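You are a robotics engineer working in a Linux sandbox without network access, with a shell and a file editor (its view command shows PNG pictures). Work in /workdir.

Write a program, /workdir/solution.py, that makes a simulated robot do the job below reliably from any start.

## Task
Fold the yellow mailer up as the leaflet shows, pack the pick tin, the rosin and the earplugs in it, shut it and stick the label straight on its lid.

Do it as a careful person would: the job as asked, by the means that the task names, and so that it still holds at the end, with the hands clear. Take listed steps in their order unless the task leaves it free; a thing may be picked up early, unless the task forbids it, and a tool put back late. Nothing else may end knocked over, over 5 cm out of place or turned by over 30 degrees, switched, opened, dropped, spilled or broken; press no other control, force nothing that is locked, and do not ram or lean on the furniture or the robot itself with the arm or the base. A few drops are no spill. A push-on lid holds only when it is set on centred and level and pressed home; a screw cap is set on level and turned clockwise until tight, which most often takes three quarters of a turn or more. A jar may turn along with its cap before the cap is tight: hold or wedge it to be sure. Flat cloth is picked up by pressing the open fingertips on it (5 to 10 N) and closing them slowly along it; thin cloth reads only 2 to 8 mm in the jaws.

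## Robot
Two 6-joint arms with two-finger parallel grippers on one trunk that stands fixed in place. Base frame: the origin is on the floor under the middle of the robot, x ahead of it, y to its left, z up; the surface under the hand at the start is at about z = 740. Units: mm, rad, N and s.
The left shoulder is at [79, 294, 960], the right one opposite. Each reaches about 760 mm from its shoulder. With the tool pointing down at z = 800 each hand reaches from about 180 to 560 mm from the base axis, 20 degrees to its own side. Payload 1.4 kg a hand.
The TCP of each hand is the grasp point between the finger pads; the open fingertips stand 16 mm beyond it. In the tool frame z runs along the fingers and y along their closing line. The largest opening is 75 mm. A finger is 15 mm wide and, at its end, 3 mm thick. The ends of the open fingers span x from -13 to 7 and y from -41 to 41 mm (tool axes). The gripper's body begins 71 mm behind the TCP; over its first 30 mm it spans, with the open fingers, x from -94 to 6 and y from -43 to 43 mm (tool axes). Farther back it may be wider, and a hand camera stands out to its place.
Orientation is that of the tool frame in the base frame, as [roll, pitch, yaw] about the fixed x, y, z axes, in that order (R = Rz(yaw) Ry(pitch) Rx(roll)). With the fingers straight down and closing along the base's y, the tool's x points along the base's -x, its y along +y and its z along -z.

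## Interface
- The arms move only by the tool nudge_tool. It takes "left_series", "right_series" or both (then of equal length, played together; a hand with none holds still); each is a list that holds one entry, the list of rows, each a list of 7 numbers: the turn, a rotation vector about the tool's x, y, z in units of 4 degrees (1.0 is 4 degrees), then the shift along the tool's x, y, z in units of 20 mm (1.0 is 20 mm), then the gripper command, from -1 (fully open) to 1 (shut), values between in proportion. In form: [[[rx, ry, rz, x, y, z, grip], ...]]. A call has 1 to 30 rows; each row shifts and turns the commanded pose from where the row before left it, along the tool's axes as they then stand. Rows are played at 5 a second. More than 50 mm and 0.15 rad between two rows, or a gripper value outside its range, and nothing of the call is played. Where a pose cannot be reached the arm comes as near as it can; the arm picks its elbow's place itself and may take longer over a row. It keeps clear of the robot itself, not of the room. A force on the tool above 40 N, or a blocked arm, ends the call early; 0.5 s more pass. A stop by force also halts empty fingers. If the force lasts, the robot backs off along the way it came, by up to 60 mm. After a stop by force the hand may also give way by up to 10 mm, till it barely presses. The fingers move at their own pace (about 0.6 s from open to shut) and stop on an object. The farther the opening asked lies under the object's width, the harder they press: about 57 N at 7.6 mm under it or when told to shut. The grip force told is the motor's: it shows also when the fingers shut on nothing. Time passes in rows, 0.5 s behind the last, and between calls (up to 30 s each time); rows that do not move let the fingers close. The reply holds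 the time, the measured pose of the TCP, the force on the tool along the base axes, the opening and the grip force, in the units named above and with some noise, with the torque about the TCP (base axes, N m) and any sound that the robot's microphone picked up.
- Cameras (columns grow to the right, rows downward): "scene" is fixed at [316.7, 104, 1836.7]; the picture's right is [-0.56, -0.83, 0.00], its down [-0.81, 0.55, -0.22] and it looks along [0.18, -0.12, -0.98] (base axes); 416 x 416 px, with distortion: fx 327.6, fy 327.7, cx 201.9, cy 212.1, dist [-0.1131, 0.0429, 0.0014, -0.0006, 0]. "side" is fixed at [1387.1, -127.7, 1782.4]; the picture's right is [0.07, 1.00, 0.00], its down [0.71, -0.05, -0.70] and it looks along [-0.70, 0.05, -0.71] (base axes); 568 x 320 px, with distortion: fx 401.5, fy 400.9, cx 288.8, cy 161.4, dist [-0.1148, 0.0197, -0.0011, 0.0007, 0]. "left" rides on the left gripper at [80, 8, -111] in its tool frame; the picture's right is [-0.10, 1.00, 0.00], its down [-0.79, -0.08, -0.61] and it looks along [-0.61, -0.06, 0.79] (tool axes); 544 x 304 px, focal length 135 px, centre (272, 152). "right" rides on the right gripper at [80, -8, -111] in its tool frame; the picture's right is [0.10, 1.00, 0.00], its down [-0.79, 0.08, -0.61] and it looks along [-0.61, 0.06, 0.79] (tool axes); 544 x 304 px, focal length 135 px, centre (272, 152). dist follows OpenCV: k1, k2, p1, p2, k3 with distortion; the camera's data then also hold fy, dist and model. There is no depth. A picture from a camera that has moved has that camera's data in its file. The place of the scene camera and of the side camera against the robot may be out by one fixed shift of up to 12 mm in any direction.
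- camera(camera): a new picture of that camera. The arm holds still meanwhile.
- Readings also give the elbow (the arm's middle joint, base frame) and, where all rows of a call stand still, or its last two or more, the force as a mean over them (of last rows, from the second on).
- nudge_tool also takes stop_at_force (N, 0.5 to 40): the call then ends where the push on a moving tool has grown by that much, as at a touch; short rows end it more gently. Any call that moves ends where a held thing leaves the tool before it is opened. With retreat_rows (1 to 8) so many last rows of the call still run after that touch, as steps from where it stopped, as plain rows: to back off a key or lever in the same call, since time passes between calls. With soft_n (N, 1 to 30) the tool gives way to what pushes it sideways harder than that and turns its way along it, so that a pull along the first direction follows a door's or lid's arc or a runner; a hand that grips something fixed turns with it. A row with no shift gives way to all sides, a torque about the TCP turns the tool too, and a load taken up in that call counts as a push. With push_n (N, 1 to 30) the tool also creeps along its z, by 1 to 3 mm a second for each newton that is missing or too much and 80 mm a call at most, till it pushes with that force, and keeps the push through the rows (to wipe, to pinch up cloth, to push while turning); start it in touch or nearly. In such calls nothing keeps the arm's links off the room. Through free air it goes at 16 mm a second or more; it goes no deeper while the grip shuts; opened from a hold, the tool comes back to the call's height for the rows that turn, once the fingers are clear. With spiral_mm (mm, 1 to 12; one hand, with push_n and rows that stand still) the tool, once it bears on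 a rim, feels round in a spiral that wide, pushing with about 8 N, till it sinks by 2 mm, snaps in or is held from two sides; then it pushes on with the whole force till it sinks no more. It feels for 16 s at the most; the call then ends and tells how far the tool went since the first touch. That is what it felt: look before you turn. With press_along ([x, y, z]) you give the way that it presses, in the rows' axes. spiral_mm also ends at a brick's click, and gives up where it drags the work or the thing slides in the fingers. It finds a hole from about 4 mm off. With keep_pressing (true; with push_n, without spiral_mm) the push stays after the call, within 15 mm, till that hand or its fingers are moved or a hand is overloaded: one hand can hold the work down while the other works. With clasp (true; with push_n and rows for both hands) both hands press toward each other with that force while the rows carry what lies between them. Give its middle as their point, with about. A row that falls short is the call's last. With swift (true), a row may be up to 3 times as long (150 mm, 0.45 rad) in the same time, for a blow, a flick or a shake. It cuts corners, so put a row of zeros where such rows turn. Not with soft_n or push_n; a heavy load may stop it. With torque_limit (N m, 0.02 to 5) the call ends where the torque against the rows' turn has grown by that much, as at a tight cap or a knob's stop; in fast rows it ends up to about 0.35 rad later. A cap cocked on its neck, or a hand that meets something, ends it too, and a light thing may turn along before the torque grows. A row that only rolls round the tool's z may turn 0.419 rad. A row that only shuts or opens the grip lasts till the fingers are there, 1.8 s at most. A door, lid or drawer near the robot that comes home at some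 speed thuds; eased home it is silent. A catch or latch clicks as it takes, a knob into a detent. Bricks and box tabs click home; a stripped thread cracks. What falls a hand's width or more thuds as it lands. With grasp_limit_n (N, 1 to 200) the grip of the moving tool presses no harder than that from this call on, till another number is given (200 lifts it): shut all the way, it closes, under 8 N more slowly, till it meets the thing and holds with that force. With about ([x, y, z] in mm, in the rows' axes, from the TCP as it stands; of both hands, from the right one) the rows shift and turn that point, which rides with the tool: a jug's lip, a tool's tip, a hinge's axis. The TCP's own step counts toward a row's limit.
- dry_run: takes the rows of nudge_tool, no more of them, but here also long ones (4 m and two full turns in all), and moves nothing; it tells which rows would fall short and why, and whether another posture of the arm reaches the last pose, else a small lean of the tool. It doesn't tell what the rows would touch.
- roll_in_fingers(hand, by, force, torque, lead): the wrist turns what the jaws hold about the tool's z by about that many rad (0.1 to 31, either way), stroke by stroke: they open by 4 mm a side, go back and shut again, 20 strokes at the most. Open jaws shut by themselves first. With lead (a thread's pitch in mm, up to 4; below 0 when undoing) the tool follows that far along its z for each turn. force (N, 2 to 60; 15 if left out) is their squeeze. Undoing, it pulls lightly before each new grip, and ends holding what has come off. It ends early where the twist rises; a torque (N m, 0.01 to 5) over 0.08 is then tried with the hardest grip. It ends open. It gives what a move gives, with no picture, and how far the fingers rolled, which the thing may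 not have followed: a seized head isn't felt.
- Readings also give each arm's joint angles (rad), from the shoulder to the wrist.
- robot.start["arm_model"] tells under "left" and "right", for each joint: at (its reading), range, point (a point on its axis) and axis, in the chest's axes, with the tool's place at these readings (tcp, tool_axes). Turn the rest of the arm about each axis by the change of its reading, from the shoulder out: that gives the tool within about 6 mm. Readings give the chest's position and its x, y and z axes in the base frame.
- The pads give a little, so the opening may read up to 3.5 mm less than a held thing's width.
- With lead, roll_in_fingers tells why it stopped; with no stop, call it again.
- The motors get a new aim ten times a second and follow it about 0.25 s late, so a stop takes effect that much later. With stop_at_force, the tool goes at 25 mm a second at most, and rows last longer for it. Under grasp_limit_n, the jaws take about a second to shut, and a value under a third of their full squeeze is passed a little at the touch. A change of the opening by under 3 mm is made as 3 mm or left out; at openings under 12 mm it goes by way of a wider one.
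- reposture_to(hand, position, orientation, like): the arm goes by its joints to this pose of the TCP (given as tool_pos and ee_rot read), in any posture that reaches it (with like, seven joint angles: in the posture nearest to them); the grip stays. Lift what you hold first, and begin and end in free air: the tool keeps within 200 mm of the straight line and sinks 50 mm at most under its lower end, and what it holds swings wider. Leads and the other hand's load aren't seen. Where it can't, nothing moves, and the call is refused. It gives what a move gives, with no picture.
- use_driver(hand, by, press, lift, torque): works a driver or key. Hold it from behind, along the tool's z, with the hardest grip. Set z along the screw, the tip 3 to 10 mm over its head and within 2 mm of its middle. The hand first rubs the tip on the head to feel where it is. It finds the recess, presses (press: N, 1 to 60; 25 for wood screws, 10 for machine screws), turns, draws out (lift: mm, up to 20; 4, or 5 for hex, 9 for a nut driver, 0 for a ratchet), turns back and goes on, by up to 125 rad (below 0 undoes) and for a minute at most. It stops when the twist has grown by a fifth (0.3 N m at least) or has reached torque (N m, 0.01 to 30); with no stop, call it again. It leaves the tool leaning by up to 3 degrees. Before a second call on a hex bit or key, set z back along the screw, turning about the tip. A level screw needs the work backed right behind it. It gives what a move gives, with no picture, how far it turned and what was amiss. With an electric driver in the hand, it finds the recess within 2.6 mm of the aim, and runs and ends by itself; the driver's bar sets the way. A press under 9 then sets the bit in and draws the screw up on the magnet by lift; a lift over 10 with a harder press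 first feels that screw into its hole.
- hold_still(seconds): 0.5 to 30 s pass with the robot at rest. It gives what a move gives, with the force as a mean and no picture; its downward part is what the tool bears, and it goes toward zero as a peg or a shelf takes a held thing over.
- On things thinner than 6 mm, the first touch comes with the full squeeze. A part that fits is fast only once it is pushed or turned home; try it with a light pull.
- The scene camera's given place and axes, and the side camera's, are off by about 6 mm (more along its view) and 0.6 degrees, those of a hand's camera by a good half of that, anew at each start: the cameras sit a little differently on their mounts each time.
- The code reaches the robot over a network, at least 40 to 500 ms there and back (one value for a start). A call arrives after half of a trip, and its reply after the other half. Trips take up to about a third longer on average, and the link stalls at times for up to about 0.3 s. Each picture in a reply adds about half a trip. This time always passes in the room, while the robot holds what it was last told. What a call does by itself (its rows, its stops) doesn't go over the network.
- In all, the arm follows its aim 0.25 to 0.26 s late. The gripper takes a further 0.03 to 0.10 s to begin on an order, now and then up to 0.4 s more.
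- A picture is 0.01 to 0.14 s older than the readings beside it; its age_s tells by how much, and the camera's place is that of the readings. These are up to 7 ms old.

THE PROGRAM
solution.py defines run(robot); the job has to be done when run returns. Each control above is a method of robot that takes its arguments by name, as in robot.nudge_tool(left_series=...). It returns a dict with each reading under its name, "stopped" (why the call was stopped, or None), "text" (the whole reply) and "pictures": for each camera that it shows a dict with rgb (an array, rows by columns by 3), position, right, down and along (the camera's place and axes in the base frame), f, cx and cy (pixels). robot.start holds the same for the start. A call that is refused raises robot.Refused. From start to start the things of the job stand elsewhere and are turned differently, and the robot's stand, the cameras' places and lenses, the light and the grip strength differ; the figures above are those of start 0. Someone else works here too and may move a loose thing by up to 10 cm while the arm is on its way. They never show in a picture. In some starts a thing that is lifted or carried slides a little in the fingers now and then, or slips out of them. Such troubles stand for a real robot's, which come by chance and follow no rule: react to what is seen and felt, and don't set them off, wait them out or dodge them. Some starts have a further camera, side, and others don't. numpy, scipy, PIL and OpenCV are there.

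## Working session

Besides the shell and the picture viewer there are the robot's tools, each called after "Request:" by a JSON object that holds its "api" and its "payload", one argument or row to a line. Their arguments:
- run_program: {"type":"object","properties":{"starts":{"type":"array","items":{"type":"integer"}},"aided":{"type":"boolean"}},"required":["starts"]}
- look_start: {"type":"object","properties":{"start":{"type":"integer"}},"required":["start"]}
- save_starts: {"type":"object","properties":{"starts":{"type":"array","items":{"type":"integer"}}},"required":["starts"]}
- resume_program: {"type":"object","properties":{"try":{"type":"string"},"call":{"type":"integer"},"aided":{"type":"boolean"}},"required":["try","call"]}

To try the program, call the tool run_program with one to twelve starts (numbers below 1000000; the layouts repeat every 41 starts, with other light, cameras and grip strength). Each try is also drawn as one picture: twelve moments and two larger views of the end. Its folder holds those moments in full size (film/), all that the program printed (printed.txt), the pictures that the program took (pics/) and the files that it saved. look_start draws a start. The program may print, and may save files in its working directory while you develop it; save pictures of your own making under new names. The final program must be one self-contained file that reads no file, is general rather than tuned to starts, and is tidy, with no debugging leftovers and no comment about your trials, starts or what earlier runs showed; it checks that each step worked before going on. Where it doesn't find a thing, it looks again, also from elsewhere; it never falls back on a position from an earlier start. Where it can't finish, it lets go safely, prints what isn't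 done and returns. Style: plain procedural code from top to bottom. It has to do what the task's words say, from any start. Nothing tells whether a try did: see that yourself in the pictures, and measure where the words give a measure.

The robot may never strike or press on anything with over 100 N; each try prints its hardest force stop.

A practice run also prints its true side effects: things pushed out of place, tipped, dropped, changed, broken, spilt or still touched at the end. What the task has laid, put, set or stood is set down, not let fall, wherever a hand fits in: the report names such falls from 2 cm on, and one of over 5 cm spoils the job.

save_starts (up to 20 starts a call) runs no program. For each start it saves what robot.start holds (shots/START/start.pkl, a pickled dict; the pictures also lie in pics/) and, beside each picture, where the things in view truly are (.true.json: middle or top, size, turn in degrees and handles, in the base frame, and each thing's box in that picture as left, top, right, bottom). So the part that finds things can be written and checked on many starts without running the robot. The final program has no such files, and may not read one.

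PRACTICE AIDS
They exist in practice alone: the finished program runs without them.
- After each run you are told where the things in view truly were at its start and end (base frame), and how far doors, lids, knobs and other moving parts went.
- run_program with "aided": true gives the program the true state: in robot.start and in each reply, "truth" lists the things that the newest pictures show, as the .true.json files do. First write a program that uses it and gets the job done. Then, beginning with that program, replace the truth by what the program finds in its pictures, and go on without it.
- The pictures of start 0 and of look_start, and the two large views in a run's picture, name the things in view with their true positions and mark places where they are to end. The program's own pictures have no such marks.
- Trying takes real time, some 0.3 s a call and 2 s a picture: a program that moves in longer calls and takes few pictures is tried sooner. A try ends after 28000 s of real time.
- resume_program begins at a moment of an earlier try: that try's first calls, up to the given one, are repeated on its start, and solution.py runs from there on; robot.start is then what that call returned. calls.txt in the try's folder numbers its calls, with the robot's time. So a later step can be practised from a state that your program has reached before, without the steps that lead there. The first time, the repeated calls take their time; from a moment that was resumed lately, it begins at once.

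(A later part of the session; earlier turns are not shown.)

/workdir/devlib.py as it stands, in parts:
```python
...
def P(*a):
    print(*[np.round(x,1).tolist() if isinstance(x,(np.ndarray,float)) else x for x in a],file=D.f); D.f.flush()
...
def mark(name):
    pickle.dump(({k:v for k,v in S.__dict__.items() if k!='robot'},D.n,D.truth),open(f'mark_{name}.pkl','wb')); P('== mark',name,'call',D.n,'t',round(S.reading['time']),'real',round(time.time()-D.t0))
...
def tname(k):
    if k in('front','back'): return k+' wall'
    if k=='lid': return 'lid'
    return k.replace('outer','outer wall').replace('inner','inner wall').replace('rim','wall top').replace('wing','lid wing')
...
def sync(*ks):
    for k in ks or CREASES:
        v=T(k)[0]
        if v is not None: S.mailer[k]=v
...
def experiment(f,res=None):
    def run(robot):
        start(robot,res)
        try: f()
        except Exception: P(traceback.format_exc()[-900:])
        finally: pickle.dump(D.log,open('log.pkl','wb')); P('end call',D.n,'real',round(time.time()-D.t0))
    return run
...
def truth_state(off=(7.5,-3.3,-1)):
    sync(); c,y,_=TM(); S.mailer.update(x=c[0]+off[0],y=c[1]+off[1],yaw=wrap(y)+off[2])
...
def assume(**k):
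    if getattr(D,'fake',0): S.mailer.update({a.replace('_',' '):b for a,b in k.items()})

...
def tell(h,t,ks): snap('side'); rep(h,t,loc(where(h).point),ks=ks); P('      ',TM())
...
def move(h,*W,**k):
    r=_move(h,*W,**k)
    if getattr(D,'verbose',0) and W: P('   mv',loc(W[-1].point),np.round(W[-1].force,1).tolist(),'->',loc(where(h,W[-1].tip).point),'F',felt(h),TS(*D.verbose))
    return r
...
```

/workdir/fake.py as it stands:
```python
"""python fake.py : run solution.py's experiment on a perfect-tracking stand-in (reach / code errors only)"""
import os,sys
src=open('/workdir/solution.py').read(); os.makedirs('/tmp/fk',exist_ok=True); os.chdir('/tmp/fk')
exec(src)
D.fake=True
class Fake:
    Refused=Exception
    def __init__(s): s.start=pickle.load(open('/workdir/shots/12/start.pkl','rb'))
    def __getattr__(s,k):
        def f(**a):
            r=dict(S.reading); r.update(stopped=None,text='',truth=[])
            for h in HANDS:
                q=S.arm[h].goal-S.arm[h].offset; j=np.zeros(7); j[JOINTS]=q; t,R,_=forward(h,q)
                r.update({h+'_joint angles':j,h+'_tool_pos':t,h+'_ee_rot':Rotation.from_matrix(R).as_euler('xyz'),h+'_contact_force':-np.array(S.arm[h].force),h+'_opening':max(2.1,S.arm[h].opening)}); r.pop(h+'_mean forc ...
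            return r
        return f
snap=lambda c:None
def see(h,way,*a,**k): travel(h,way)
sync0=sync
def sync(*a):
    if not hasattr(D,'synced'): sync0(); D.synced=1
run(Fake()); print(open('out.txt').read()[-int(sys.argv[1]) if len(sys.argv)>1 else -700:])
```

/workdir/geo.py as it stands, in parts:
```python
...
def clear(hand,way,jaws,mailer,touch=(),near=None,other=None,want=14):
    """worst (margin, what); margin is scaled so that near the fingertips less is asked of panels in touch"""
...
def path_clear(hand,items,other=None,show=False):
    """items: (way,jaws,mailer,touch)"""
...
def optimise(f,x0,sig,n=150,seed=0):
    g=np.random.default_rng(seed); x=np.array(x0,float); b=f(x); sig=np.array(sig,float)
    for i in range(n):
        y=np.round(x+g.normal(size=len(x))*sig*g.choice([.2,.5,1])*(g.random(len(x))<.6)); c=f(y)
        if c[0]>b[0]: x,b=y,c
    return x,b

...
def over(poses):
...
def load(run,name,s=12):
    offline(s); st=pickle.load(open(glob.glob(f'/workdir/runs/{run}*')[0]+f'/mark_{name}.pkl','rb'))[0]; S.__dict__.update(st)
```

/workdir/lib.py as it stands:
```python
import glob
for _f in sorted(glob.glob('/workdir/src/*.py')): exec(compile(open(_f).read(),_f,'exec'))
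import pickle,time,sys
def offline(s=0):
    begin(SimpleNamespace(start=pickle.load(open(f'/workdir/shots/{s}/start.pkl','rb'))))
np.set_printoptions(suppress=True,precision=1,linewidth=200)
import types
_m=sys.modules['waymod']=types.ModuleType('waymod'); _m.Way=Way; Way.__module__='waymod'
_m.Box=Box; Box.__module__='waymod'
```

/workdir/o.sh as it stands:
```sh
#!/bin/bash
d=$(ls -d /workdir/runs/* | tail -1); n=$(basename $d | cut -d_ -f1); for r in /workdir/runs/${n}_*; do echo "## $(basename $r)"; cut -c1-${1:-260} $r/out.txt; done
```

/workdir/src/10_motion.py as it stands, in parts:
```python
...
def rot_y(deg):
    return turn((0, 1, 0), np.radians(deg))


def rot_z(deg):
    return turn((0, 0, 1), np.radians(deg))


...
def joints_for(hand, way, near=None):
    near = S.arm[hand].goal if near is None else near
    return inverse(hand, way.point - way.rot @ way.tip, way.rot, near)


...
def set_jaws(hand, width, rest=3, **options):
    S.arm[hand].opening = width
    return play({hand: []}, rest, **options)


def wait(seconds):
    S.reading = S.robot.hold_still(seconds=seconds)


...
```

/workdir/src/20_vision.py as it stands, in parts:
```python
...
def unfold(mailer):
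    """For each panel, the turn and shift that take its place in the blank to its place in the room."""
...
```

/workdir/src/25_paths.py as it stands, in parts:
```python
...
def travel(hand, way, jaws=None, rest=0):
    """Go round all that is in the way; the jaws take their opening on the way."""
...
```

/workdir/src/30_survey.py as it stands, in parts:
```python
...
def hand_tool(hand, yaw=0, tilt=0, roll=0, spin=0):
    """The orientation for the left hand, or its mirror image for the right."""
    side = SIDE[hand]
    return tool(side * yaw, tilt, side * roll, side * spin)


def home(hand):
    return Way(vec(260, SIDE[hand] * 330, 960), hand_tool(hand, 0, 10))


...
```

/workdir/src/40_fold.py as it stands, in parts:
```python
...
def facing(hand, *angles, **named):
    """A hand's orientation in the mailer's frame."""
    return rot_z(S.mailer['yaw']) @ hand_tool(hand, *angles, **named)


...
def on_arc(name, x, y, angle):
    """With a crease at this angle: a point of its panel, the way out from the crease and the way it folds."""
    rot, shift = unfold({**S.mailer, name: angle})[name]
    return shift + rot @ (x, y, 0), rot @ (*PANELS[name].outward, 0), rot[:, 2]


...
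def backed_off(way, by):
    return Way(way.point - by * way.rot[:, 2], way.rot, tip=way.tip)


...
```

View /workdir/v/leaflet.png

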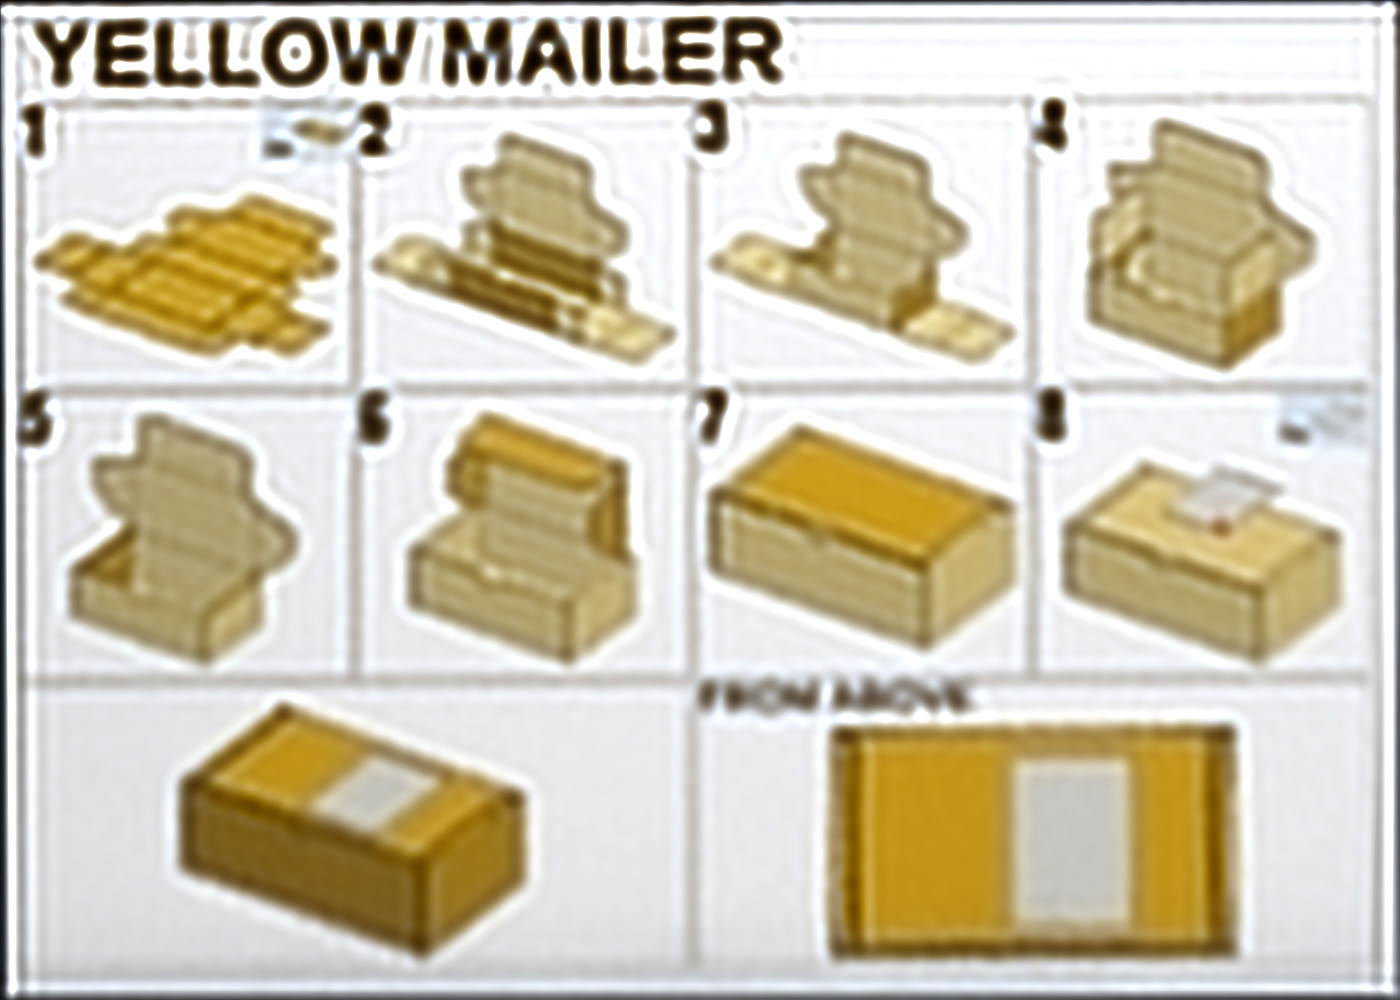

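```bash
cd /workdir; sed -n 60,120p geo.py; python - <<'E'
from lib import *
st,n,tr=pickle.load(open('runs/061_start12/mark_box.pkl','rb'))
print(n, st.keys())
for k,v in tr.items(): print(k,{a:b for a,b in v.items() if a not in('name','box','moves')})
print(st['mailer'], st['things'])
E
```

```text
    res.append((round(float(3.05-q[2])*60,1),'elbow'))
    if other is not None:
        from scipy.spatial import cKDTree
        d,j=cKDTree(other[0]).query(W); d=d-r-other[3][j]-15; i=d.argmin(); res.append((round(float(d[i]),1),f'{N[i]}/other {other[1][j[i]]}'))
    return min(res),q
def path_clear(hand,items,other=None,show=False):
    """items: (way,jaws,mailer,touch)"""
    q=None; worst=(99,'',0)
    for i,(w,j,m,t) in enumerate(items):
        c,q1=clear(hand,w,j,m,t,q,other)
        if q is not None and q1 is not None and np.abs(q1-q).max()>1.0: c=(-50,'jump')
        q=q1
        if show: print(i,c,None if q is None else np.degrees(q).round())
        worst=min(worst,(*c,i))
        if worst[0]<=-50 and not show: break
    return worst
def optimise(f,x0,sig,n=150,seed=0):
    g=np.random.default_rng(seed); x=np.array(x0,float); b=f(x); sig=np.array(sig,float)
    for i in range(n):
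        y=np.round(x+g.normal(size=len(x))*sig*g.choice([.2,.5,1])*(g.random(len(x))<.6)); c=f(y)
        if c[0]>b[0]: x,b=y,c
    return x,b

def best_rots(hand,f,n=3000,top=6,seed=0):
    """f(R)->(margin,..); random search over all orientations (yaw,tilt,roll=0,spin)"""
    g=np.random.default_rng(seed); res=[]
    for i in range(n):
        x=np.round([g.uniform(-180,180),np.degrees(np.arccos(g.uniform(0,1))),g.uniform(-180,180)]); R=hand_tool(hand,x[0],x[1],0,x[2])
        if abs(wrap(np.degrees(np.arctan2(-R[1,0],-R[0,0]))))>150: continue
        res.append((f(R),x))
    res.sort(key=lambda r:-r[0][0]); return res[:top]
def angles(hand,R):
    """yaw,tilt,roll with spin 0"""
    if hand=='right': M=np.diag([1,-1,1.]); R=M@R@M
    y,r,t=Rotation.from_matrix(R@np.diag([-1.,1,-1])).as_euler('ZXY',degrees=True); return np.round([y,-t,r]).tolist()
def ori(h,x,keys,a):
    b,y,r=[np.interp(a,keys,x[i:3*len(keys):3]) for i in range(3)]; return rot_z(S.mailer['yaw'])@rot_y(-b)@hand_tool(h,y,0,r,0)
def holder(h,p,R,jaws=75):
    w=Way(spot(*p),R,tip=lowest_corner(R)); return w,cloud(h,w,jaws,joints_for(h,w))
def over(poses):
    def deco(f):
        def g(x,show=False):
            r=[]
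            for S.mailer['x'],S.mailer['y'] in poses:
                r.append(f(x,show))
                if r[-1][0]<-40 and not show: break
            return min(r)
        return g
    return deco
def grip_way(h,wall,X,Y,psi,m,flip=1):
    sg=np.sign(X); s=SIDE[h]
    z=-vec(sg*sin(psi),s*cos(psi),0); x=flip*vec(-cos(psi),s*sg*sin(psi),0); R0=np.array([x,np.cross(z,x),z]).T
    rot,shift=unfold(m)[f'{h} {wall} ear']
    return Way(shift+rot@(X,s*Y,0),rot@R0)
def load(run,name,s=12):
    offline(s); st=pickle.load(open(glob.glob(f'/workdir/runs/{run}*')[0]+f'/mark_{name}.pkl','rb'))[0]; S.__dict__.update(st)
404 dict_keys(['reading', 'arm', 'mailer', 'things', 'clicks'])
yellow mailer {'centre': [415.0, -2.0, 741.0], 'size': [206.0, 118.0, 3.0], 'yaw': -94.0, 'tilt': 0, 'foot_top_z': [740.0, 743.0], 'n': 404}
pick tin {'centre': [260.0, 361.0, 748.0], 'size': [95.0, 57.0, 16.0], 'yaw': -108.0, 'tilt': 0, 'foot_top_z': [740.0, 756.0], 'n': 404}
inside {'top': [419.0, -2.0, 743.0], 'size': [162.0, 91.0], 'yaw': -94.0, 'n': 404}
rosin {'centre': [469.0, 374.0, 748.0], 'size': [72.0, 44.0, 16.0], 'yaw': -80.0, 'tilt': 0, 'foot_top_z': [740.0, 756.0], 'n': 404}
earplugs {'centre': [374.0, 350.0, 748.0], 'size': [74.0, 46.0, 17.0], 'yaw': -97.0, 'tilt': 0, 'foot_top_z': [740.0, 757.0], 'n': 404}
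label {'centre': [340.0, -365.0, 815.0], 'size': [64.0, 90.0, 0.0], 'yaw': -100.0, 'tilt': 0, 'foot_top_z': [814.0, 816.0], 'n': 404}
left inner wall {'centre': [421.0, 94.0, 780.0], 'handles': [[421.0, 94.0, 751.0]], 'axis': [1.0, -0.06, 0.0], 'pivot': [421.0, 95.0, 817.0], 'now': 99.2, 'shut_open': [90.0, 0.0], 'n': 400}
left wall top {'centre': [421.0, 98.0, 816.0], 'axis': [1.0, -0.06, 0.0], 'pivot': [421.0, 101.0, 816.0], 'now': 80.2, 'shut_open': [90.0, 0.0], 'n': 404}
front wall {'centre': [355.0, 2.0, 778.0], 'axis': [0.06, 1.0, 0.0], 'pivot': [356.0, 2.0, 741.0], 'now': 89.3, 'shut_open': [90.0, 0.0], 'n': 401}
right front ear {'centre': [375.0, -100.0, 777.0], 'handles': [[396.0, -101.0, 774.0]], 'axis': [-0.01, 0.0, 1.0], 'pivot': [349.0, -98.0, 779.0], 'now': 89.5, 'shut_open': [90.0, 0.0], 'n': 404}
left outer wall {'centre': [421.0, 101.0, 779.0], 'axis': [1.0, -0.06, 0.0], 'pivot': [421.0, 101.0, 741.0], 'now': 89.7, 'shut_open': [90.0, 0.0], 'n': 404}
right outer wall {'centre': [408.0, -105.0, 779.0], 'axis': [-1.0, 0.06, 0.0], 'pivot': [408.0, -105.0, 741.0], 'now': 89.7, 'shut_open': [90.0, 0.0], 'n': 404}
left back ear {'centre': [454.0, 96.0, 779.0], 'handles': [[433.0, 97.0, 777.0]], 'axis': [0.07, 0.0, 1.0], 'pivot': [480.0, 94.0, 779.0], 'now': 89.5, 'shut_open': [90.0, 0.0], 'n': 369}
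right wall top {'centre': [408.0, -102.0, 816.0], 'axis': [-1.0, 0.06, 0.0], 'pivot': [408.0, -106.0, 816.0], 'now': 79.4, 'shut_open': [90.0, 0.0], 'n': 404}
back wall {'centre': [474.0, -6.0, 779.0], 'axis': [-0.06, -1.0, 0.0], 'pivot': [474.0, -6.0, 741.0], 'now': 88.8, 'shut_open': [90.0, 0.0], 'n': 401}
left front ear {'centre': [384.0, 102.0, 778.0], 'handles': [[405.0, 100.0, 775.0]], 'axis': [0.04, 0.0, -1.0], 'pivot': [357.0, 103.0, 779.0], 'now': 89.5, 'shut_open': [90.0, 0.0], 'n': 330}
label feeder {'centre': [377.0, -372.0, 777.0], 'size': [120.0, 118.0, 75.0], 'yaw': -100.0, 'tilt': 0, 'foot_top_z': [740.0, 815.0], 'n': 404}
right inner wall {'centre': [409.0, -98.0, 780.0], 'handles': [[409.0, -98.0, 751.0]], 'axis': [-1.0, 0.06, 0.0], 'pivot': [409.0, -99.0, 817.0], 'now': 99.9, 'shut_open': [90.0, 0.0], 'n': 404}
right back ear {'centre': [441.0, -104.0, 778.0], 'handles': [[421.0, -103.0, 774.0]], 'axis': [-0.02, 0.0, -1.0], 'pivot': [468.0, -106.0, 779.0], 'now': 89.5, 'shut_open': [90.0, 0.0], 'n': 404}
left lid wing {'centre': [491.0, 112.0, 872.0], 'handles': [[500.0, 140.0, 883.0]], 'axis': [0.04, 0.0, 1.0], 'pivot': [483.0, 86.0, 871.0], 'now': -12.4, 'shut_open': [90.0, 0.0], 'n': 404}
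lid {'centre': [478.0, -6.0, 873.0], 'axis': [-0.06, -1.0, 0.0], 'pivot': [475.0, -6.0, 815.0], 'now': -1.3, 'shut_open': [90.0, 0.0], 'n': 401}
right lid wing {'centre': [470.0, -126.0, 873.0], 'handles': [[468.0, -155.0, 884.0]], 'axis': [-0.04, 0.0, -1.0], 'pivot': [472.0, -98.0, 871.0], 'now': 0.0, 'shut_open': [90.0, 0.0], 'n': 404}
tuck flap {'centre': [481.0, -6.0, 964.0], 'handles': [[483.0, -6.0, 989.0]], 'axis': [-0.06, -1.0, 0.0], 'pivot': [480.0, -6.0, 930.0], 'now': -0.1, 'shut_open': [90.0, 0.0], 'n': 401}
{'x': 419.5, 'y': -5.3, 'yaw': -4.0, 'front': 87.9, 'back': 85.9, 'lid': -6.4, 'tuck': 0.0, 'left front ear': 89.5, 'left back ear': 89.5, 'left wing': -12.4, 'left outer': 89.7, 'left rim': 80.2, 'left inner': 99.1, 'right front ear': 90.0, 'right back ear': 90.0, 'right wing': 0.0, 'right outer': 90, 'right rim': 90, 'right inner': 90} {'stand': Box(middle=array([  0.,   0., 825.]), yaw=0, size=(320, 900, 50)), 'feeder': Box(middle=array([ 387., -373.,  778.]), yaw=-13, size=(130, 120, 76))}
```

```bash
cd /workdir
cat > t.py <<'E'
from geo import *
load('061','box'); S.mailer.update({'front':89,'back':89,'lid':0,'left wing':0,'yaw':0,'y':0})
def tuck_grip(hand,lid,tuck,askew=0,b=42,y=62):
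    rot,shift=unfold({**S.mailer,'lid':lid,'tuck':tuck})['tuck']
    return Way(shift+rot@(248.3+b,SIDE[hand]*y,0),rot@rot_z(SIDE[hand]*askew)@hand_tool(hand,roll=-90))
for x in (330,380,420):
  S.mailer['x']=x
  for ask in (0,-15,-30):
    out=[];q=None
    for lid,t in ((0,0),(0,30),(0,60),(0,100),(20,100),(40,100),(50,100)):
        q=joints_for('left',tuck_grip('left',lid,t,ask),q); out.append(None if q is None else np.degrees(q[3:]).round().astype(int).tolist())
    print(x,ask,out)
print(np.degrees(S.arm['left'].limits).round().tolist())
print(tuck_grip('left',0,0,-30).rot[:,2])
E
python t.py
```

```text
330 0 [[-64, 10, 1], [-70, 11, -29], [-83, 13, -59], None, None, None, None]
330 -15 [[14, 19, -49], [-17, 26, -58], [-55, 33, -72], None, None, None, None]
330 -30 [[38, 34, -58], [2, 45, -62], [-40, 57, -73], None, None, None, None]
380 0 [[-59, 9, 1], [-66, 10, -29], [-77, 11, -59], None, None, None, None]
380 -15 [[22, 18, -53], [-13, 24, -61], [-52, 29, -74], None, None, None, None]
380 -30 [[45, 33, -61], [4, 42, -65], [-41, 52, -75], None, None, None, None]
420 0 [[-55, 8, 1], [-62, 9, -29], [-73, 9, -59], [-87, 10, -99], None, None, None]
420 -15 [[29, 18, -55], [-9, 23, -63], [-48, 28, -75], None, None, None, None]
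420 -30 [[51, 33, -64], [7, 41, -67], [-39, 49, -76], None, None, None, None]
[[-148.0, 173.0], [-88.0, 118.0], [2.0, 175.0], [-88.0, 88.0], [2.0, 178.0], [-118.0, 118.0]]
[-0.  -0.9 -0.5]
```

```bash
cd /workdir; cat > t.py <<'E'
from geo import *
load('061','box'); S.mailer.update({'front':89,'back':89,'lid':0,'left wing':0,'yaw':0,'y':0})
def tuck_grip(hand,lid,tuck,askew=0,spin=0,b=42,y=62):
    rot,shift=unfold({**S.mailer,'lid':lid,'tuck':tuck})['tuck']
    return Way(shift+rot@(248.3+b,SIDE[hand]*y,0),rot@rot_z(-SIDE[hand]*askew)@hand_tool(hand,roll=-90,spin=spin))
for spin in (0,180):
 for x,yaw in ((350,0),(400,0),(350,15),(400,15),(350,30),(400,30),(350,-15),(400,-15)):
  S.mailer.update(x=x,yaw=yaw); o=[]
  for ask in (0,15,30,45):
    q=None; ok=[]
    for t in range(-10,170,5):
        q1=joints_for('left',tuck_grip('left',0,t,ask,spin),q)
        if q1 is not None and (q is None or np.abs(q1-q).max()<.6): ok.append(t); q=q1
        elif ok: break
    o.append((ok[0],ok[-1]) if ok else None)
  print(spin,x,yaw,o)
E
python t.py
```

```text
0 350 0 [(-10, 75), (-10, 80), (-10, 80), (-10, 80)]
0 400 0 [(-10, 95), (-10, 85), (-10, 85), (-10, 85)]
0 350 15 [(-10, 60), (-10, 75), (-10, 80), (-10, 80)]
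0 400 15 [(-10, 75), (-10, 80), (-10, 80), (-10, 85)]
0 350 30 [(-10, 55), (-10, 75), (-10, 80), (-10, 85)]
0 400 30 [(-10, 60), (-10, 75), (-10, 80), (-10, 85)]
0 350 -15 [None, (-5, 85), (-5, 85), (0, 85)]
0 400 -15 [None, (5, 90), (5, 90), (5, 85)]
180 350 0 [(70, 165), (25, 90), (-10, 85), (-10, 80)]
180 400 0 [(70, 165), (15, 100), (-10, 90), (-10, 85)]
180 350 15 [None, (55, 75), (50, 75), (55, 80)]
180 400 15 [(70, 165), (55, 85), (50, 80), (50, 80)]
180 350 30 [None, None, (65, 70), (70, 80)]
180 400 30 [None, (65, 70), (65, 75), (70, 80)]
180 350 -15 [None, (-10, 95), (-10, 90), (-5, 85)]
180 400 -15 [None, (5, 100), (0, 95), (5, 90)]
```

```bash
cd /workdir; cat >> devlib.py <<'E'
def tuck_grip(hand,lid,tuck,down=0,askew=22,b=44,y=62):
    rot,shift=unfold({**S.mailer,'lid':lid,'tuck':tuck})['tuck']
    return Way(shift+rot@(248.3+b,SIDE[hand]*y,0),rot@rot_z(-SIDE[hand]*askew)@hand_tool(hand,roll=-90),-down*UP)
def behind_wing(hand,angle,force=0):
    point,_,normal=on_arc(hand+' wing',183,SIDE[hand]*139,angle)
    return Way(point-6*normal,facing(hand,*(vec(-15,5,-60)+vec(30,15,0)*np.clip(angle/145,0,1))),force*normal)
LK=('lid','tuck','left wing','right wing','back','front')
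def pinch_tuck(h):
    g=tuck_grip(h,S.mailer['lid'],S.mailer['tuck']); travel(h,backed_off(g,55),45); move(h,g,step=10,rest=1); set_jaws(h,0,rest=5)
    move(h,g._replace(force=-4*UP),rest=1); tell(h,'pinch',LK)
def off_tuck(h):
    g=tuck_grip(h,S.mailer['lid'],S.mailer['tuck']); move(h,g,rest=1); set_jaws(h,30,rest=2); move(h,backed_off(g,60),step=15)
def wing(h,top=150):
    a0=S.mailer[h+' wing']; w=behind_wing(h,a0-24); travel(h,backed_off(w,45),SHUT); move(h,w,step=12,rest=1)
    for A in (np.arange(a0,50,8),np.arange(56,100,8),np.linspace(104,top,7)):
        move(h,*[behind_wing(h,a,1.5) for a in A],step=10,rest=2); tell(h,A[-1],LK)
    wait(10)
    W=[behind_wing(h,a,0) for a in np.arange(top-10,64,-12)]; move(h,*W,backed_off(W[-1],50),step=15); tell(h,'off',LK); sync(); assume(**{h+'_wing':88})
E
cat > solution.py <<'E'
exec(open('/workdir/devlib.py').read())
def exp():
    snap('side'); truth_state()
    pinch_tuck('right'); wing('left'); off_tuck('right'); snap('side'); truth_state(); mark('wing1')
    travel('right',home('right'))
    pinch_tuck('left'); wing('right'); travel('right',home('right')); mark('wing2')
    h='left'
    for A in (np.arange(0,50,8),np.linspace(56,96,6)):
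        move(h,*[tuck_grip(h,-a*.17,a,4) for a in A],step=10,rest=2); tell(h,A[-1],LK)
    wait(10)
    move(h,*[tuck_grip(h,-a*.12,a,2) for a in np.linspace(90,54,6)],step=10); S.mailer.update(lid=-6,tuck=54); off_tuck(h); tell(h,'off',LK); truth_state(); mark('bent')
run=experiment(exp,('061','box'))
E
python fake.py 600
```

```text
pinch [67.5, -62.0, 234.6] [484.3, -72.9, 974.6] F [-0.0, -0.0, 4.0] o 2.1 -1.3? None? -12.4? 0.0? 88.8? 89.3?
       ([415.0, -2.0, 741.0], -4.0, 0)
Traceback (most recent call last):
  File "<string>", line 55, in run
  File "<string>", line 4, in exp
  File "<string>", line 186, in wing
  File "/workdir/src/25_paths.py", line 117, in travel
    raise GiveUp(f'the {hand} hand cannot reach {np.round(way.point)}')
GiveUp: the left hand cannot reach [538. 150. 886.]

end call 408 real 0
```

```bash
cd /workdir; cat > t.py <<'E'
from geo import *
load('061','box'); S.mailer.update({'front':89,'back':89,'lid':0,'left wing':0,'yaw':0,'y':0,'right rim':80,'right inner':100})
h='left'
def f0(x,show=False):
    it=[]
    for a in (-24,0,30,60,90,120,150):
        point,_,normal=on_arc(h+' wing',183,139,a)
        R=facing(h,*(x[:3]+(x[3:6]-x[:3])*np.clip(a/145,0,1)))
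        it.append((Way(point-6*normal,R),0,{**S.mailer,'left wing':max(a,0)},(('left wing',-1,'f'),)))
    return path_clear(h,it,show=show)
f=over([(375,0),(430,0),(430,-40),(375,40)])(f0)
for x0 in ((-30,5,-60,15,20,-60),(-25,15,-50,0,20,-50),(0,0,-75,20,20,-70)):
    x,b=optimise(f,x0,[12]*6,90); print(x,b)
E
time python t.py
```

```text
[-21.  16. -64.  15.  21. -62.] (10.6, 'f-/left wing', 1)
[-20.  15. -66.  10.  28. -46.] (10.6, 'f-/left wing', 1)
[  0.  -2. -74.  20.  16. -62.] (10.6, 'f-/left wing', 1)
real	0m36.296s
user	0m36.081s
sys	0m0.048s
```

```bash
cd /workdir; sed -i 's/vec(-15,5,-60)+vec(30,15,0)/vec(-20,15,-66)+vec(35,7,6)/' devlib.py; python fake.py 500
```

```text
pinch [67.5, -62.0, 234.6] [484.3, -72.9, 974.6] F [-0.0, -0.0, 4.0] o 2.1 -1.3? None? -12.4? 0.0? 88.8? 89.3?
       ([415.0, -2.0, 741.0], -4.0, 0)
Traceback (most recent call last):
  File "<string>", line 55, in run
  File "<string>", line 4, in exp
  File "<string>", line 186, in wing
  File "/workdir/src/25_paths.py", line 117, in travel
    raise GiveUp(f'the {hand} hand cannot reach {np.round(way.point)}')
GiveUp: the left hand cannot reach [535. 153. 882.]

end call 408 real 0
```

```bash
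cd /workdir; python - <<'E'
s=open('solution.py').read()
s=s.replace("pinch_tuck('right'); wing('left');","""pinch_tuck('right'); g=tuck_grip('right',0,0,-1); move('right',g,g._replace(point=g.point-(45,0,0)),step=6,rest=2); tell('right','drag',LK); truth_state(); assume(x=377); move('right',tuck_grip('right',0,0,4),rest=1)
    wing('left');""")
open('solution.py','w').write(s)
E
python fake.py 500
```

```text
-4.0, 0)
drag [19.1, -65.9, 234.7] [435.7, -72.6, 974.7] F [-0.0, -0.0, -1.0] o 2.1 -1.3? None? -12.4? 0.0? 88.8? 89.3?
       ([415.0, -2.0, 741.0], -4.0, 0)
Traceback (most recent call last):
  File "<string>", line 55, in run
  File "<string>", line 5, in exp
  File "<string>", line 186, in wing
  File "/workdir/src/25_paths.py", line 117, in travel
    raise GiveUp(f'the {hand} hand cannot reach {np.round(way.point)}')
GiveUp: the left hand cannot reach [489. 153. 882.]

end call 410 real 0
```

```bash
cd /workdir; cat > t.py <<'E'
from geo import *
load('061','box'); S.mailer.update({'front':89,'back':89,'lid':0,'left wing':0,'yaw':0,'y':0,'right rim':80,'right inner':100})
h='left'
for R0 in ((-20,15,-66),(0,0,-74),(-15,5,-60),(-15,5,-50),(0,5,-55),(0,0,-60),(-10,10,-50),(10,0,-70)):
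  o=[]
  for x,y,yaw in ((375,0,-5),(430,0,-5),(430,0,5),(400,-60,0),(400,60,0)):
    S.mailer.update(x=x,y=y,yaw=yaw)
    point,_,normal=on_arc(h+' wing',183,139,-30); w=Way(point-6*normal,facing(h,*R0))
    for W in (w,backed_off(w,45)):
        q=joints_for(h,W); o.append(None if q is None else np.degrees(q[2:5]).round().astype(int).tolist())
  print(R0,o[1::2],clear(h,Way(on_arc(h+' wing',183,139,0)[0]+(6,0,0),facing(h,*R0)),0,S.mailer,(('left wing',-1,'f'),))[0])
E
time python t.py
```

```text
(-20, 15, -66) [None, None, [54, 73, 23], [61, 62, 23], None] (-99, 'reach')
(0, 0, -74) [None, None, [65, 62, 16], [73, 45, 16], None] (-99, 'reach')
(-15, 5, -60) [None, None, None, [39, 81, 30], None] (-99, 'reach')
(-15, 5, -50) [None, None, None, [42, 77, 40], None] (10.6, 'f-/left wing')
(0, 5, -55) [[73, 60, 35], [40, 75, 35], [78, 46, 36], [81, 40, 36], [68, 67, 35]] (8.2, 'f-/left wing')
(0, 0, -60) [[57, 76, 31], None, [66, 60, 30], [70, 52, 30], None] (10.4, 'f-/left wing')
(-10, 10, -50) [[66, 66, 39], None, [70, 56, 40], [72, 50, 40], [61, 73, 40]] (8.5, 'f-/left wing')
(10, 0, -70) [[83, 47, 20], [58, 58, 20], [94, 21, 22], [98, 10, 23], [75, 62, 20]] (7.7, 'f+/left wing')
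real	0m1.495s
user	0m1.551s
sys	0m0.053s
```

```bash
cd /workdir; sed -i 's/vec(-20,15,-66)+vec(35,7,6)/vec(-3,6,-56)+vec(18,15,-4)/' devlib.py; python fake.py 300
```

```text
ing>", line 55, in run
  File "<string>", line 7, in exp
  File "<string>", line 181, in pinch_tuck
  File "/workdir/src/25_paths.py", line 117, in travel
    raise GiveUp(f'the {hand} hand cannot reach {np.round(way.point)}')
GiveUp: the left hand cannot reach [500. 101. 995.]

end call 421 real 0
```

```bash
cd /workdir; python - <<'E'
s=open('fake.py').read()
s=s.replace("run(Fake())","ts0=truth_state\ndef truth_state(*a):\n    if not hasattr(D,'ts'): ts0(); D.ts=1\nrun(Fake())")
open('fake.py','w').write(s)
E
python fake.py 300
```

```text
0.0, -0.0, 4.0] o 2.1 -1.3? None? -12.4? 0.0? 88.8? 89.3?
       ([415.0, -2.0, 741.0], -4.0, 0)
off [26.6, 117.6, 235.4] [413.7, 109.6, 975.4] F [-0.0, -0.0, -0.0] o 30 -1.3? None? -12.4? 0.0? 88.8? 89.3?
       ([415.0, -2.0, 741.0], -4.0, 0)
== mark bent call 440 t 846 real 0
end call 440 real 0
```

Request:
{"api": "resume_program", "payload": {
  "try": "061_start12",
  "call": 404,
  "aided": true
}}

```text
start 12: the program ran to its end; ended at 967 s after 52 calls; force stops 0; side effects: none; picture: runs/070_start12/film.png
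truly, at the start (base frame, mm): yellow mailer middle [334.0, 1.0, 741.0], turned -89.0 degrees; pick tin middle [260.0, 361.0, 748.0], turned -108.0 degrees; yellow mailer inside top [338.0, 1.0, 743.0], turned -89.0 degrees; rosin middle [469.0, 374.0, 748.0], turned -80.0 degrees; earplugs middle [374.0, 350.0, 748.0], turned -97.0 degrees; label middle [342.0, -362.0, 815.0], turned -102.0 degrees; yellow mailer left inner wall middle [330.0, 221.0, 741.0], turned to 0.0 degrees (shut 90.0, open 0.0); yellow mailer left wall top middle [330.0, 181.0, 741.0], turned to 0.0 degrees (shut 90.0, open 0.0); yellow mailer front wall middle [238.0, -1.0, 741.0], turned to 0.0 degrees (shut 90.0, open 0.0); yellow mailer right front ear middle [241.0, -128.0, 741.0], turned to -0.0 degrees (shut 90.0, open 0.0); yellow mailer left outer wall middle [331.0, 141.0, 741.0], turned to -0.0 degrees (shut 90.0, open 0.0); yellow mailer right outer wall middle [336.0, -140.0, 741.0], turned to -0.0 degrees (shut 90.0, open 0.0); yellow mailer left back ear middle [426.0, 129.0, 741.0], turned to 0.0 degrees (shut 90.0, open 0.0); yellow mailer right wall top middle [337.0, -180.0, 741.0], turned to 0.0 degrees (shut 90.0, open 0.0); yellow mailer back wall middle [430.0, 2.0, 741.0], turned to -0.0 degrees (shut 90.0, open 0.0); yellow mailer left front ear middle [237.0, 125.0, 741.0], turned to -0.0 degrees (shut 90.0, open 0.0)
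truly, at the end (base frame, mm): yellow mailer middle [367.0, 1.0, 741.0], turned -96.0 degrees; pick tin middle [260.0, 361.0, 748.0], turned -108.0 degrees; yellow mailer inside top [371.0, 1.0, 743.0], turned -96.0 degrees; rosin middle [469.0, 374.0, 748.0], turned -80.0 degrees; earplugs middle [374.0, 350.0, 748.0], turned -97.0 degrees; label middle [340.0, -365.0, 815.0], turned -100.0 degrees; yellow mailer left lid wing middle [408.0, 88.0, 873.0], turned to 92.8 degrees (shut 90.0, open 0.0); yellow mailer tuck flap middle [402.0, -2.0, 953.0], turned to 46.5 degrees (shut 90.0, open 0.0); yellow mailer left wall top middle [378.0, 101.0, 816.0], turned to 80.1 degrees (shut 90.0, open 0.0); yellow mailer lid middle [426.0, -5.0, 873.0], turned to 0.1 degrees (shut 90.0, open 0.0); yellow mailer left inner wall middle [377.0, 97.0, 780.0], turned to 99.2 degrees (shut 90.0, open 0.0); yellow mailer left outer wall middle [378.0, 104.0, 779.0], turned to 89.7 degrees (shut 90.0, open 0.0); label feeder middle [377.0, -372.0, 777.0], turned -100.0 degrees; yellow mailer back wall middle [426.0, -5.0, 779.0], turned to 89.9 degrees (shut 90.0, open 0.0); yellow mailer right lid wing middle [388.0, -96.0, 873.0], turned to 85.1 degrees (shut 90.0, open 0.0); yellow mailer front wall middle [308.0, 8.0, 778.0], turned to 89.5 degrees (shut 90.0, open 0.0)
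truly, parts that move: yellow mailer left inner wall turns from 90 (shut) to 0 (open) degrees: 0 at the start, 0 to 99.2 on the way, 99.2 at the end; yellow mailer left wall top turns from 90 (shut) to 0 (open) degrees: 0 at the start, 0 to 80.2 on the way, 80.1 at the end; yellow mailer front wall turns from 90 (shut) to 0 (open) degrees: 0 at the start, 0 to 89.5 on the way, 89.5 at the end; yellow mailer right front ear turns from 90 (shut) to 0 (open) degrees: -0 at the start, -0 to 90.1 on the way, 89.5 at the end; yellow mailer left outer wall turns from 90 (shut) to 0 (open) degrees: -0 at the start, -0 to 89.7 on the way, 89.7 at the end; yellow mailer right outer wall turns from 90 (shut) to 0 (open) degrees: -0 at the start, -0 to 90.4 on the way, 89.7 at the end; yellow mailer left back ear turns from 90 (shut) to 0 (open) degrees: 0 at the start, 0 to 0 on the way, 0 at the end; yellow mailer right wall top turns from 90 (shut) to 0 (open) degrees: 0 at the start, 0 to 80.7 on the way, 79.4 at the end
```

```bash
cd /workdir; ./o.sh 200; python mont.py - -12:
```

```text
## 070_start12
pinch [66.4, -63.3, 216.6] [483.1, -74.2, 956.6] F [1.4, -1.9, 4.5] o 2.0 -0.5 None? -12.3 0.0 89.2 89.3
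       ([405.0, -1.0, 744.0], -5.0, 3)
drag [20.0, -65.0, 224.2] [436.7, -71.8, 964.2] F [2.7, -0.7, -0.4] o 2.0 -0.6 None? -12.3 0.0 89.2 89.3
       ([367.0, 0.0, 748.0], -4.0, 1)
43.7 [35.5, 133.4, 125.1] [421.5, 126.5, 865.1] F [4.0, 1.9, -0.3] o 0.0 -2.8 None? 23.1 0.0 89.5 89.3?
       ([351.0, -1.0, 742.0], -4.0, 0)
96 [13.1, 94.4, 124.7] [395.8, 89.6, 864.7] F [2.1, 1.9, -0.5] o 0.0 -2.8 None? 89.5 0.0 89.5 89.4
       ([350.0, -1.0, 742.0], -4.0, 0)
150.0 [29.5, 54.4, 122.7] [408.6, 48.4, 862.7] F [-3.2, 1.7, 1.1] o 0.0 0.6 None? 155.2 0.0 89.5 89.4
       ([350.0, 0.0, 746.0], -5.0, 4)
off [4.0, 157.0, 153.3] [392.1, 152.8, 893.3] F [-0.4, -1.5, -0.6] o 0.0 0.2 None? 92.9 0.0 89.5 89.4
       ([350.0, 0.0, 746.0], -5.0, 4)
== mark wing1 call 428 t 894 real 228
pinch [61.8, 61.3, 232.3] [434.3, 51.2, 972.3] F [-1.1, -1.2, 2.1] o 2.0 0.3 None? 92.9 0.0 89.6 89.4
       ([357.0, 1.0, 741.0], -5.0, 0)
48.0 [28.6, -134.1, 120.8] [380.9, -139.7, 860.8] F [3.8, -1.8, -0.7] o 0.0 -0.9 None? 92.8 35.7 89.9 89.4?
       ([352.0, 2.0, 741.0], -6.0, 0)
96 [8.4, -97.6, 119.2] [364.6, -101.3, 859.2] F [2.0, -2.2, -0.4] o 0.0 -0.9 None? 92.8 87.7 89.9 89.4
       ([352.0, 2.0, 742.0], -6.0, 0)
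150.0 [25.2, -59.9, 109.9] [385.3, -65.5, 849.9] F [-2.4, -2.2, 0.9] o 0.0 0.9 None? 92.8 142.8 89.9 89.4
       ([351.0, 2.0, 744.0], -5.0, 2)
off [-2.4, -159.3, 145.8] [347.5, -161.5, 885.8] F [-0.4, 0.3, -1.7] o 0.0 0.5 None? 92.8 85.1 89.9 89.4
       ([352.0, 2.0, 743.0], -5.0, 2)
== mark wing2 call 446 t 940 real 334
48 [41.6, 62.8, 220.4] [414.5, 54.8, 960.4] F [0.7, -0.1, 4.6] o 2.1 5.7 None? 92.8 85.1 89.9 89.5
       ([350.0, 4.0, 750.0], -7.0, 8)
96.0 [44.3, 61.8, 190.5] [417.0, 53.6, 930.5] F [0.4, 0.8, 4.4] o 2.1 5.7 None? 92.8 85.1 89.9 89.5
       ([351.0, 4.0, 757.0], -7.0, 15)
off [21.7, 117.5, 237.3] [400.4, 111.3, 977.3] F [0.2, -1.8, -1.7] o 30.0 0.1 None? 92.8 85.1 89.9 89.5
       ([367.0, 1.0, 741.0], -6.0, 0)
== mark bent call 456 t 966 real 391
end call 456 real 391
```

View /workdir/v/m.png

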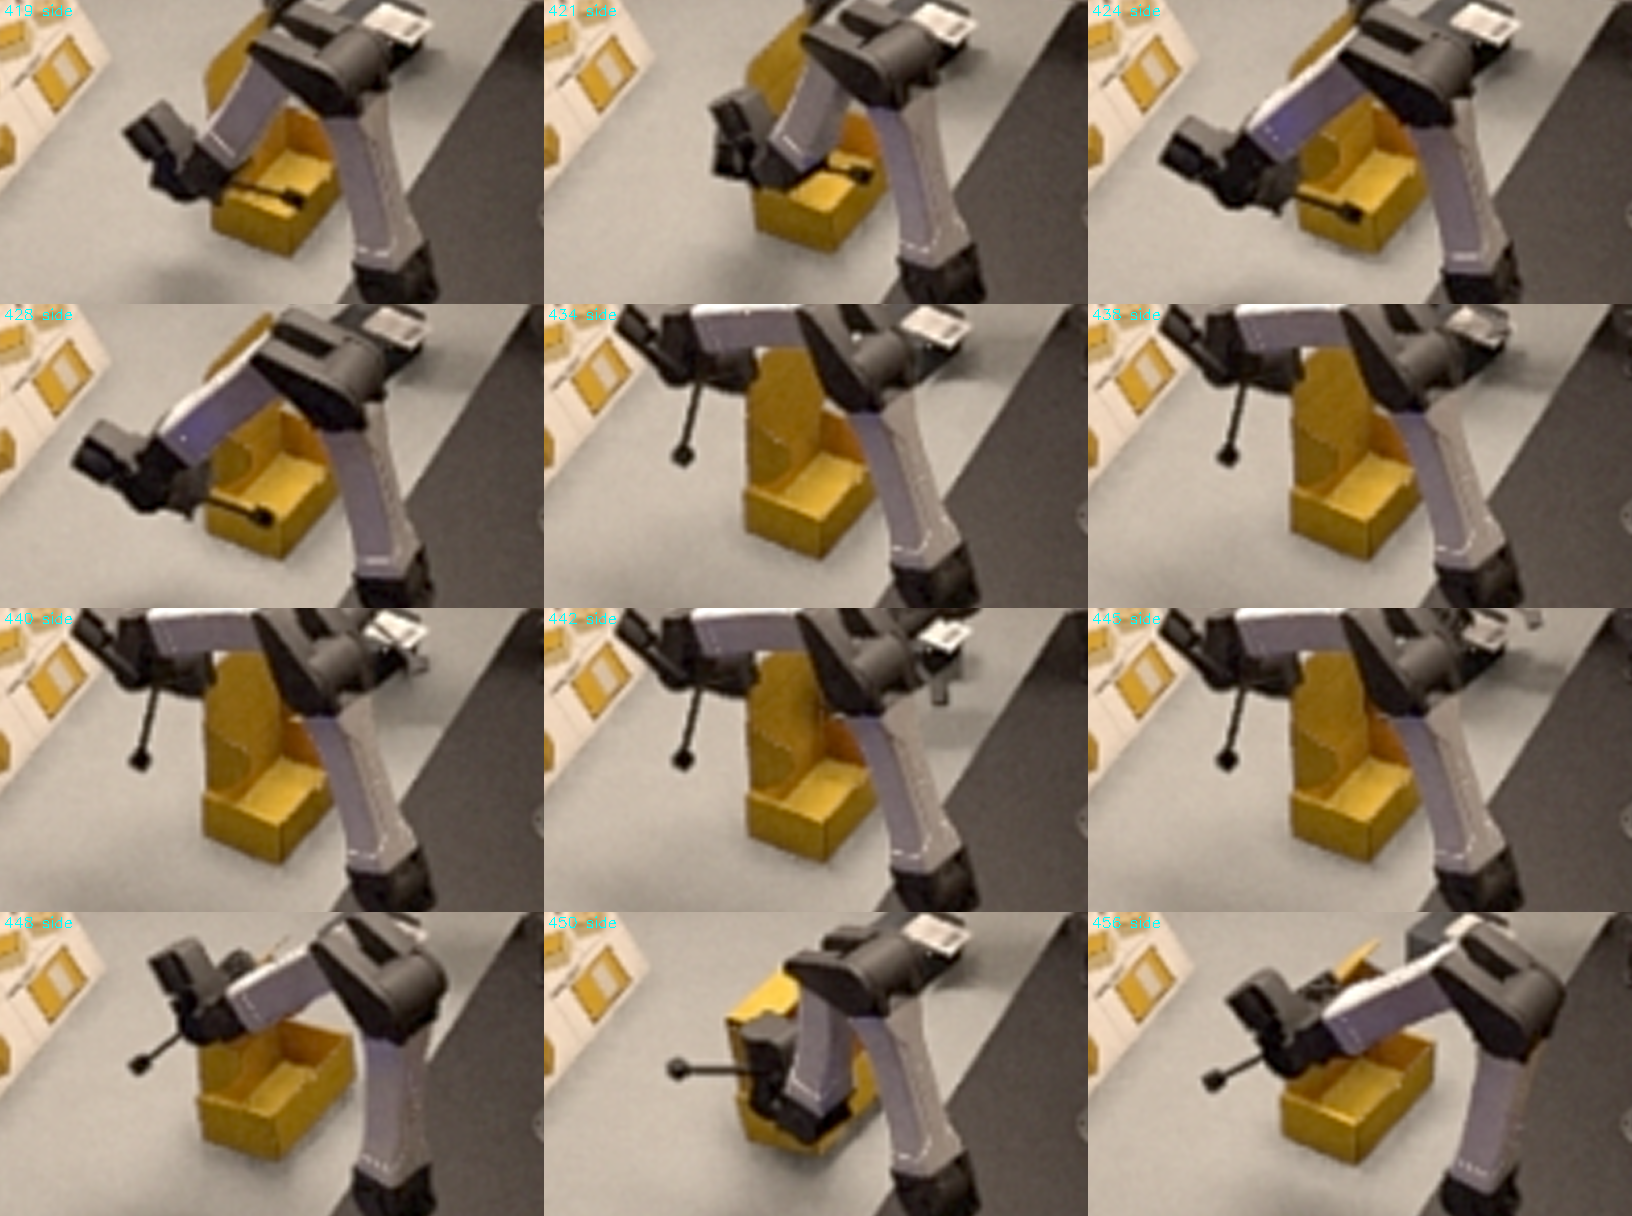

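```bash
cd /workdir
sed -i "s/    if k=='lid': return 'lid'/    if k in('lid','tuck'): return k.replace('tuck','tuck flap')/" devlib.py
cat >> devlib.py <<'E'
def on_lid(name,x,y,lid,tuck,out=1.5):
    rot,shift=unfold({**S.mailer,'lid':lid,'tuck':tuck})[name]; return shift+rot@(x,y,-out),rot
def lid_tool(h,lean,tilt=30): return rot_z(S.mailer['yaw'])@rot_y(-lean)@hand_tool(h,-90,tilt)
def astride_lid(h,lid,tuck,lean,jaws,down=3,b=40,out=1.5):
    p,_=on_lid('tuck',248.3+b,SIDE[h]*5,lid,tuck,out)
    return Way(p,lid_tool(h,lean),-down*UP,TIP+(3,-SIDE[h]*jaws/2,0),jaws)
def far_on_lid(h,lid,lean,jaws,down,a=80):
    p,_=on_lid('lid',132.7+a,SIDE[h]*5,lid,0)
    return Way(p,lid_tool(h,lean),-down*UP,TIP+(3,SIDE[h]*jaws/2,0),jaws)
E
cat > solution.py <<'E'
exec(open('/workdir/devlib.py').read())
def exp():
    snap('side'); truth_state(); h='left'; t0=S.mailer['tuck']; P(t0)
    travel(h,astride_lid(h,0,t0,0,70,0,out=25),70); move(h,astride_lid(h,0,t0,0,70,0),step=6,rest=1); tell(h,'at',LK)
    for A in (np.linspace(t0,80,6),np.linspace(86,120,6)):
        move(h,*[astride_lid(h,(a-t0)*.14,a,0,70) for a in A],step=10,rest=2); tell(h,A[-1],LK)
    move(h,*[astride_lid(h,10,120,0,j) for j in (60,50,42,36)],rest=2); tell(h,'V',LK); mark('V')
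    for A in (np.linspace(14,40,7),np.linspace(44,64,6)):
        move(h,*[astride_lid(h,a,120,(a-10)*.55,36) for a in A],step=10,rest=2); tell(h,A[-1],LK)
    mark('in')
    move(h,*[far_on_lid(h,64,30-(j-36)*.3,j,2) for j in (36,46,56,66,74)],step=10,rest=2); tell(h,'open',LK)
    move(h,*[far_on_lid(h,a,15,74,3) for a in np.arange(68,91,4)],step=10,rest=2); tell(h,'down',LK)
    move(h,far_on_lid(h,90,15,74,12),step=10,rest=2); tell(h,'press',LK)
    move(h,far_on_lid(h,90,15,74,0),far_on_lid(h,30,15,74,0),step=15); tell(h,'off',LK); wait(10); tell(h,'off',LK)
    truth_state(); travel(h,home(h)); mark('shut')
run=experiment(exp,('070','bent'))
E
python fake.py 300
```

```text
eback (most recent call last):
  File "<string>", line 55, in run
  File "<string>", line 4, in exp
  File "/workdir/src/25_paths.py", line 117, in travel
    raise GiveUp(f'the {hand} hand cannot reach {np.round(way.point)}')
GiveUp: the left hand cannot reach [422.  -3. 976.]

end call 456 real 0
```

```bash
cd /workdir; sed -i 's/def lid_tool(h,lean,tilt=30)/def lid_tool(h,lean,tilt=48)/; s/TIP+(3,/TIP+(5,/' devlib.py; python fake.py 300
```

```text
3] F [-0.0, -0.0, -0.0] o 74 0.1? 46.5? 92.8? 85.1? 89.9? 89.5?
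       ([367.0, 1.0, 741.0], -6.0, 0)
off [-16.2, 1.7, 139.3] [358.7, 1.3, 879.3] F [-0.0, -0.0, -0.0] o 74 0.1? 46.5? 92.8? 85.1? 89.9? 89.5?
       ([367.0, 1.0, 741.0], -6.0, 0)
== mark shut call 469 t 966 real 2
end call 469 real 2
```

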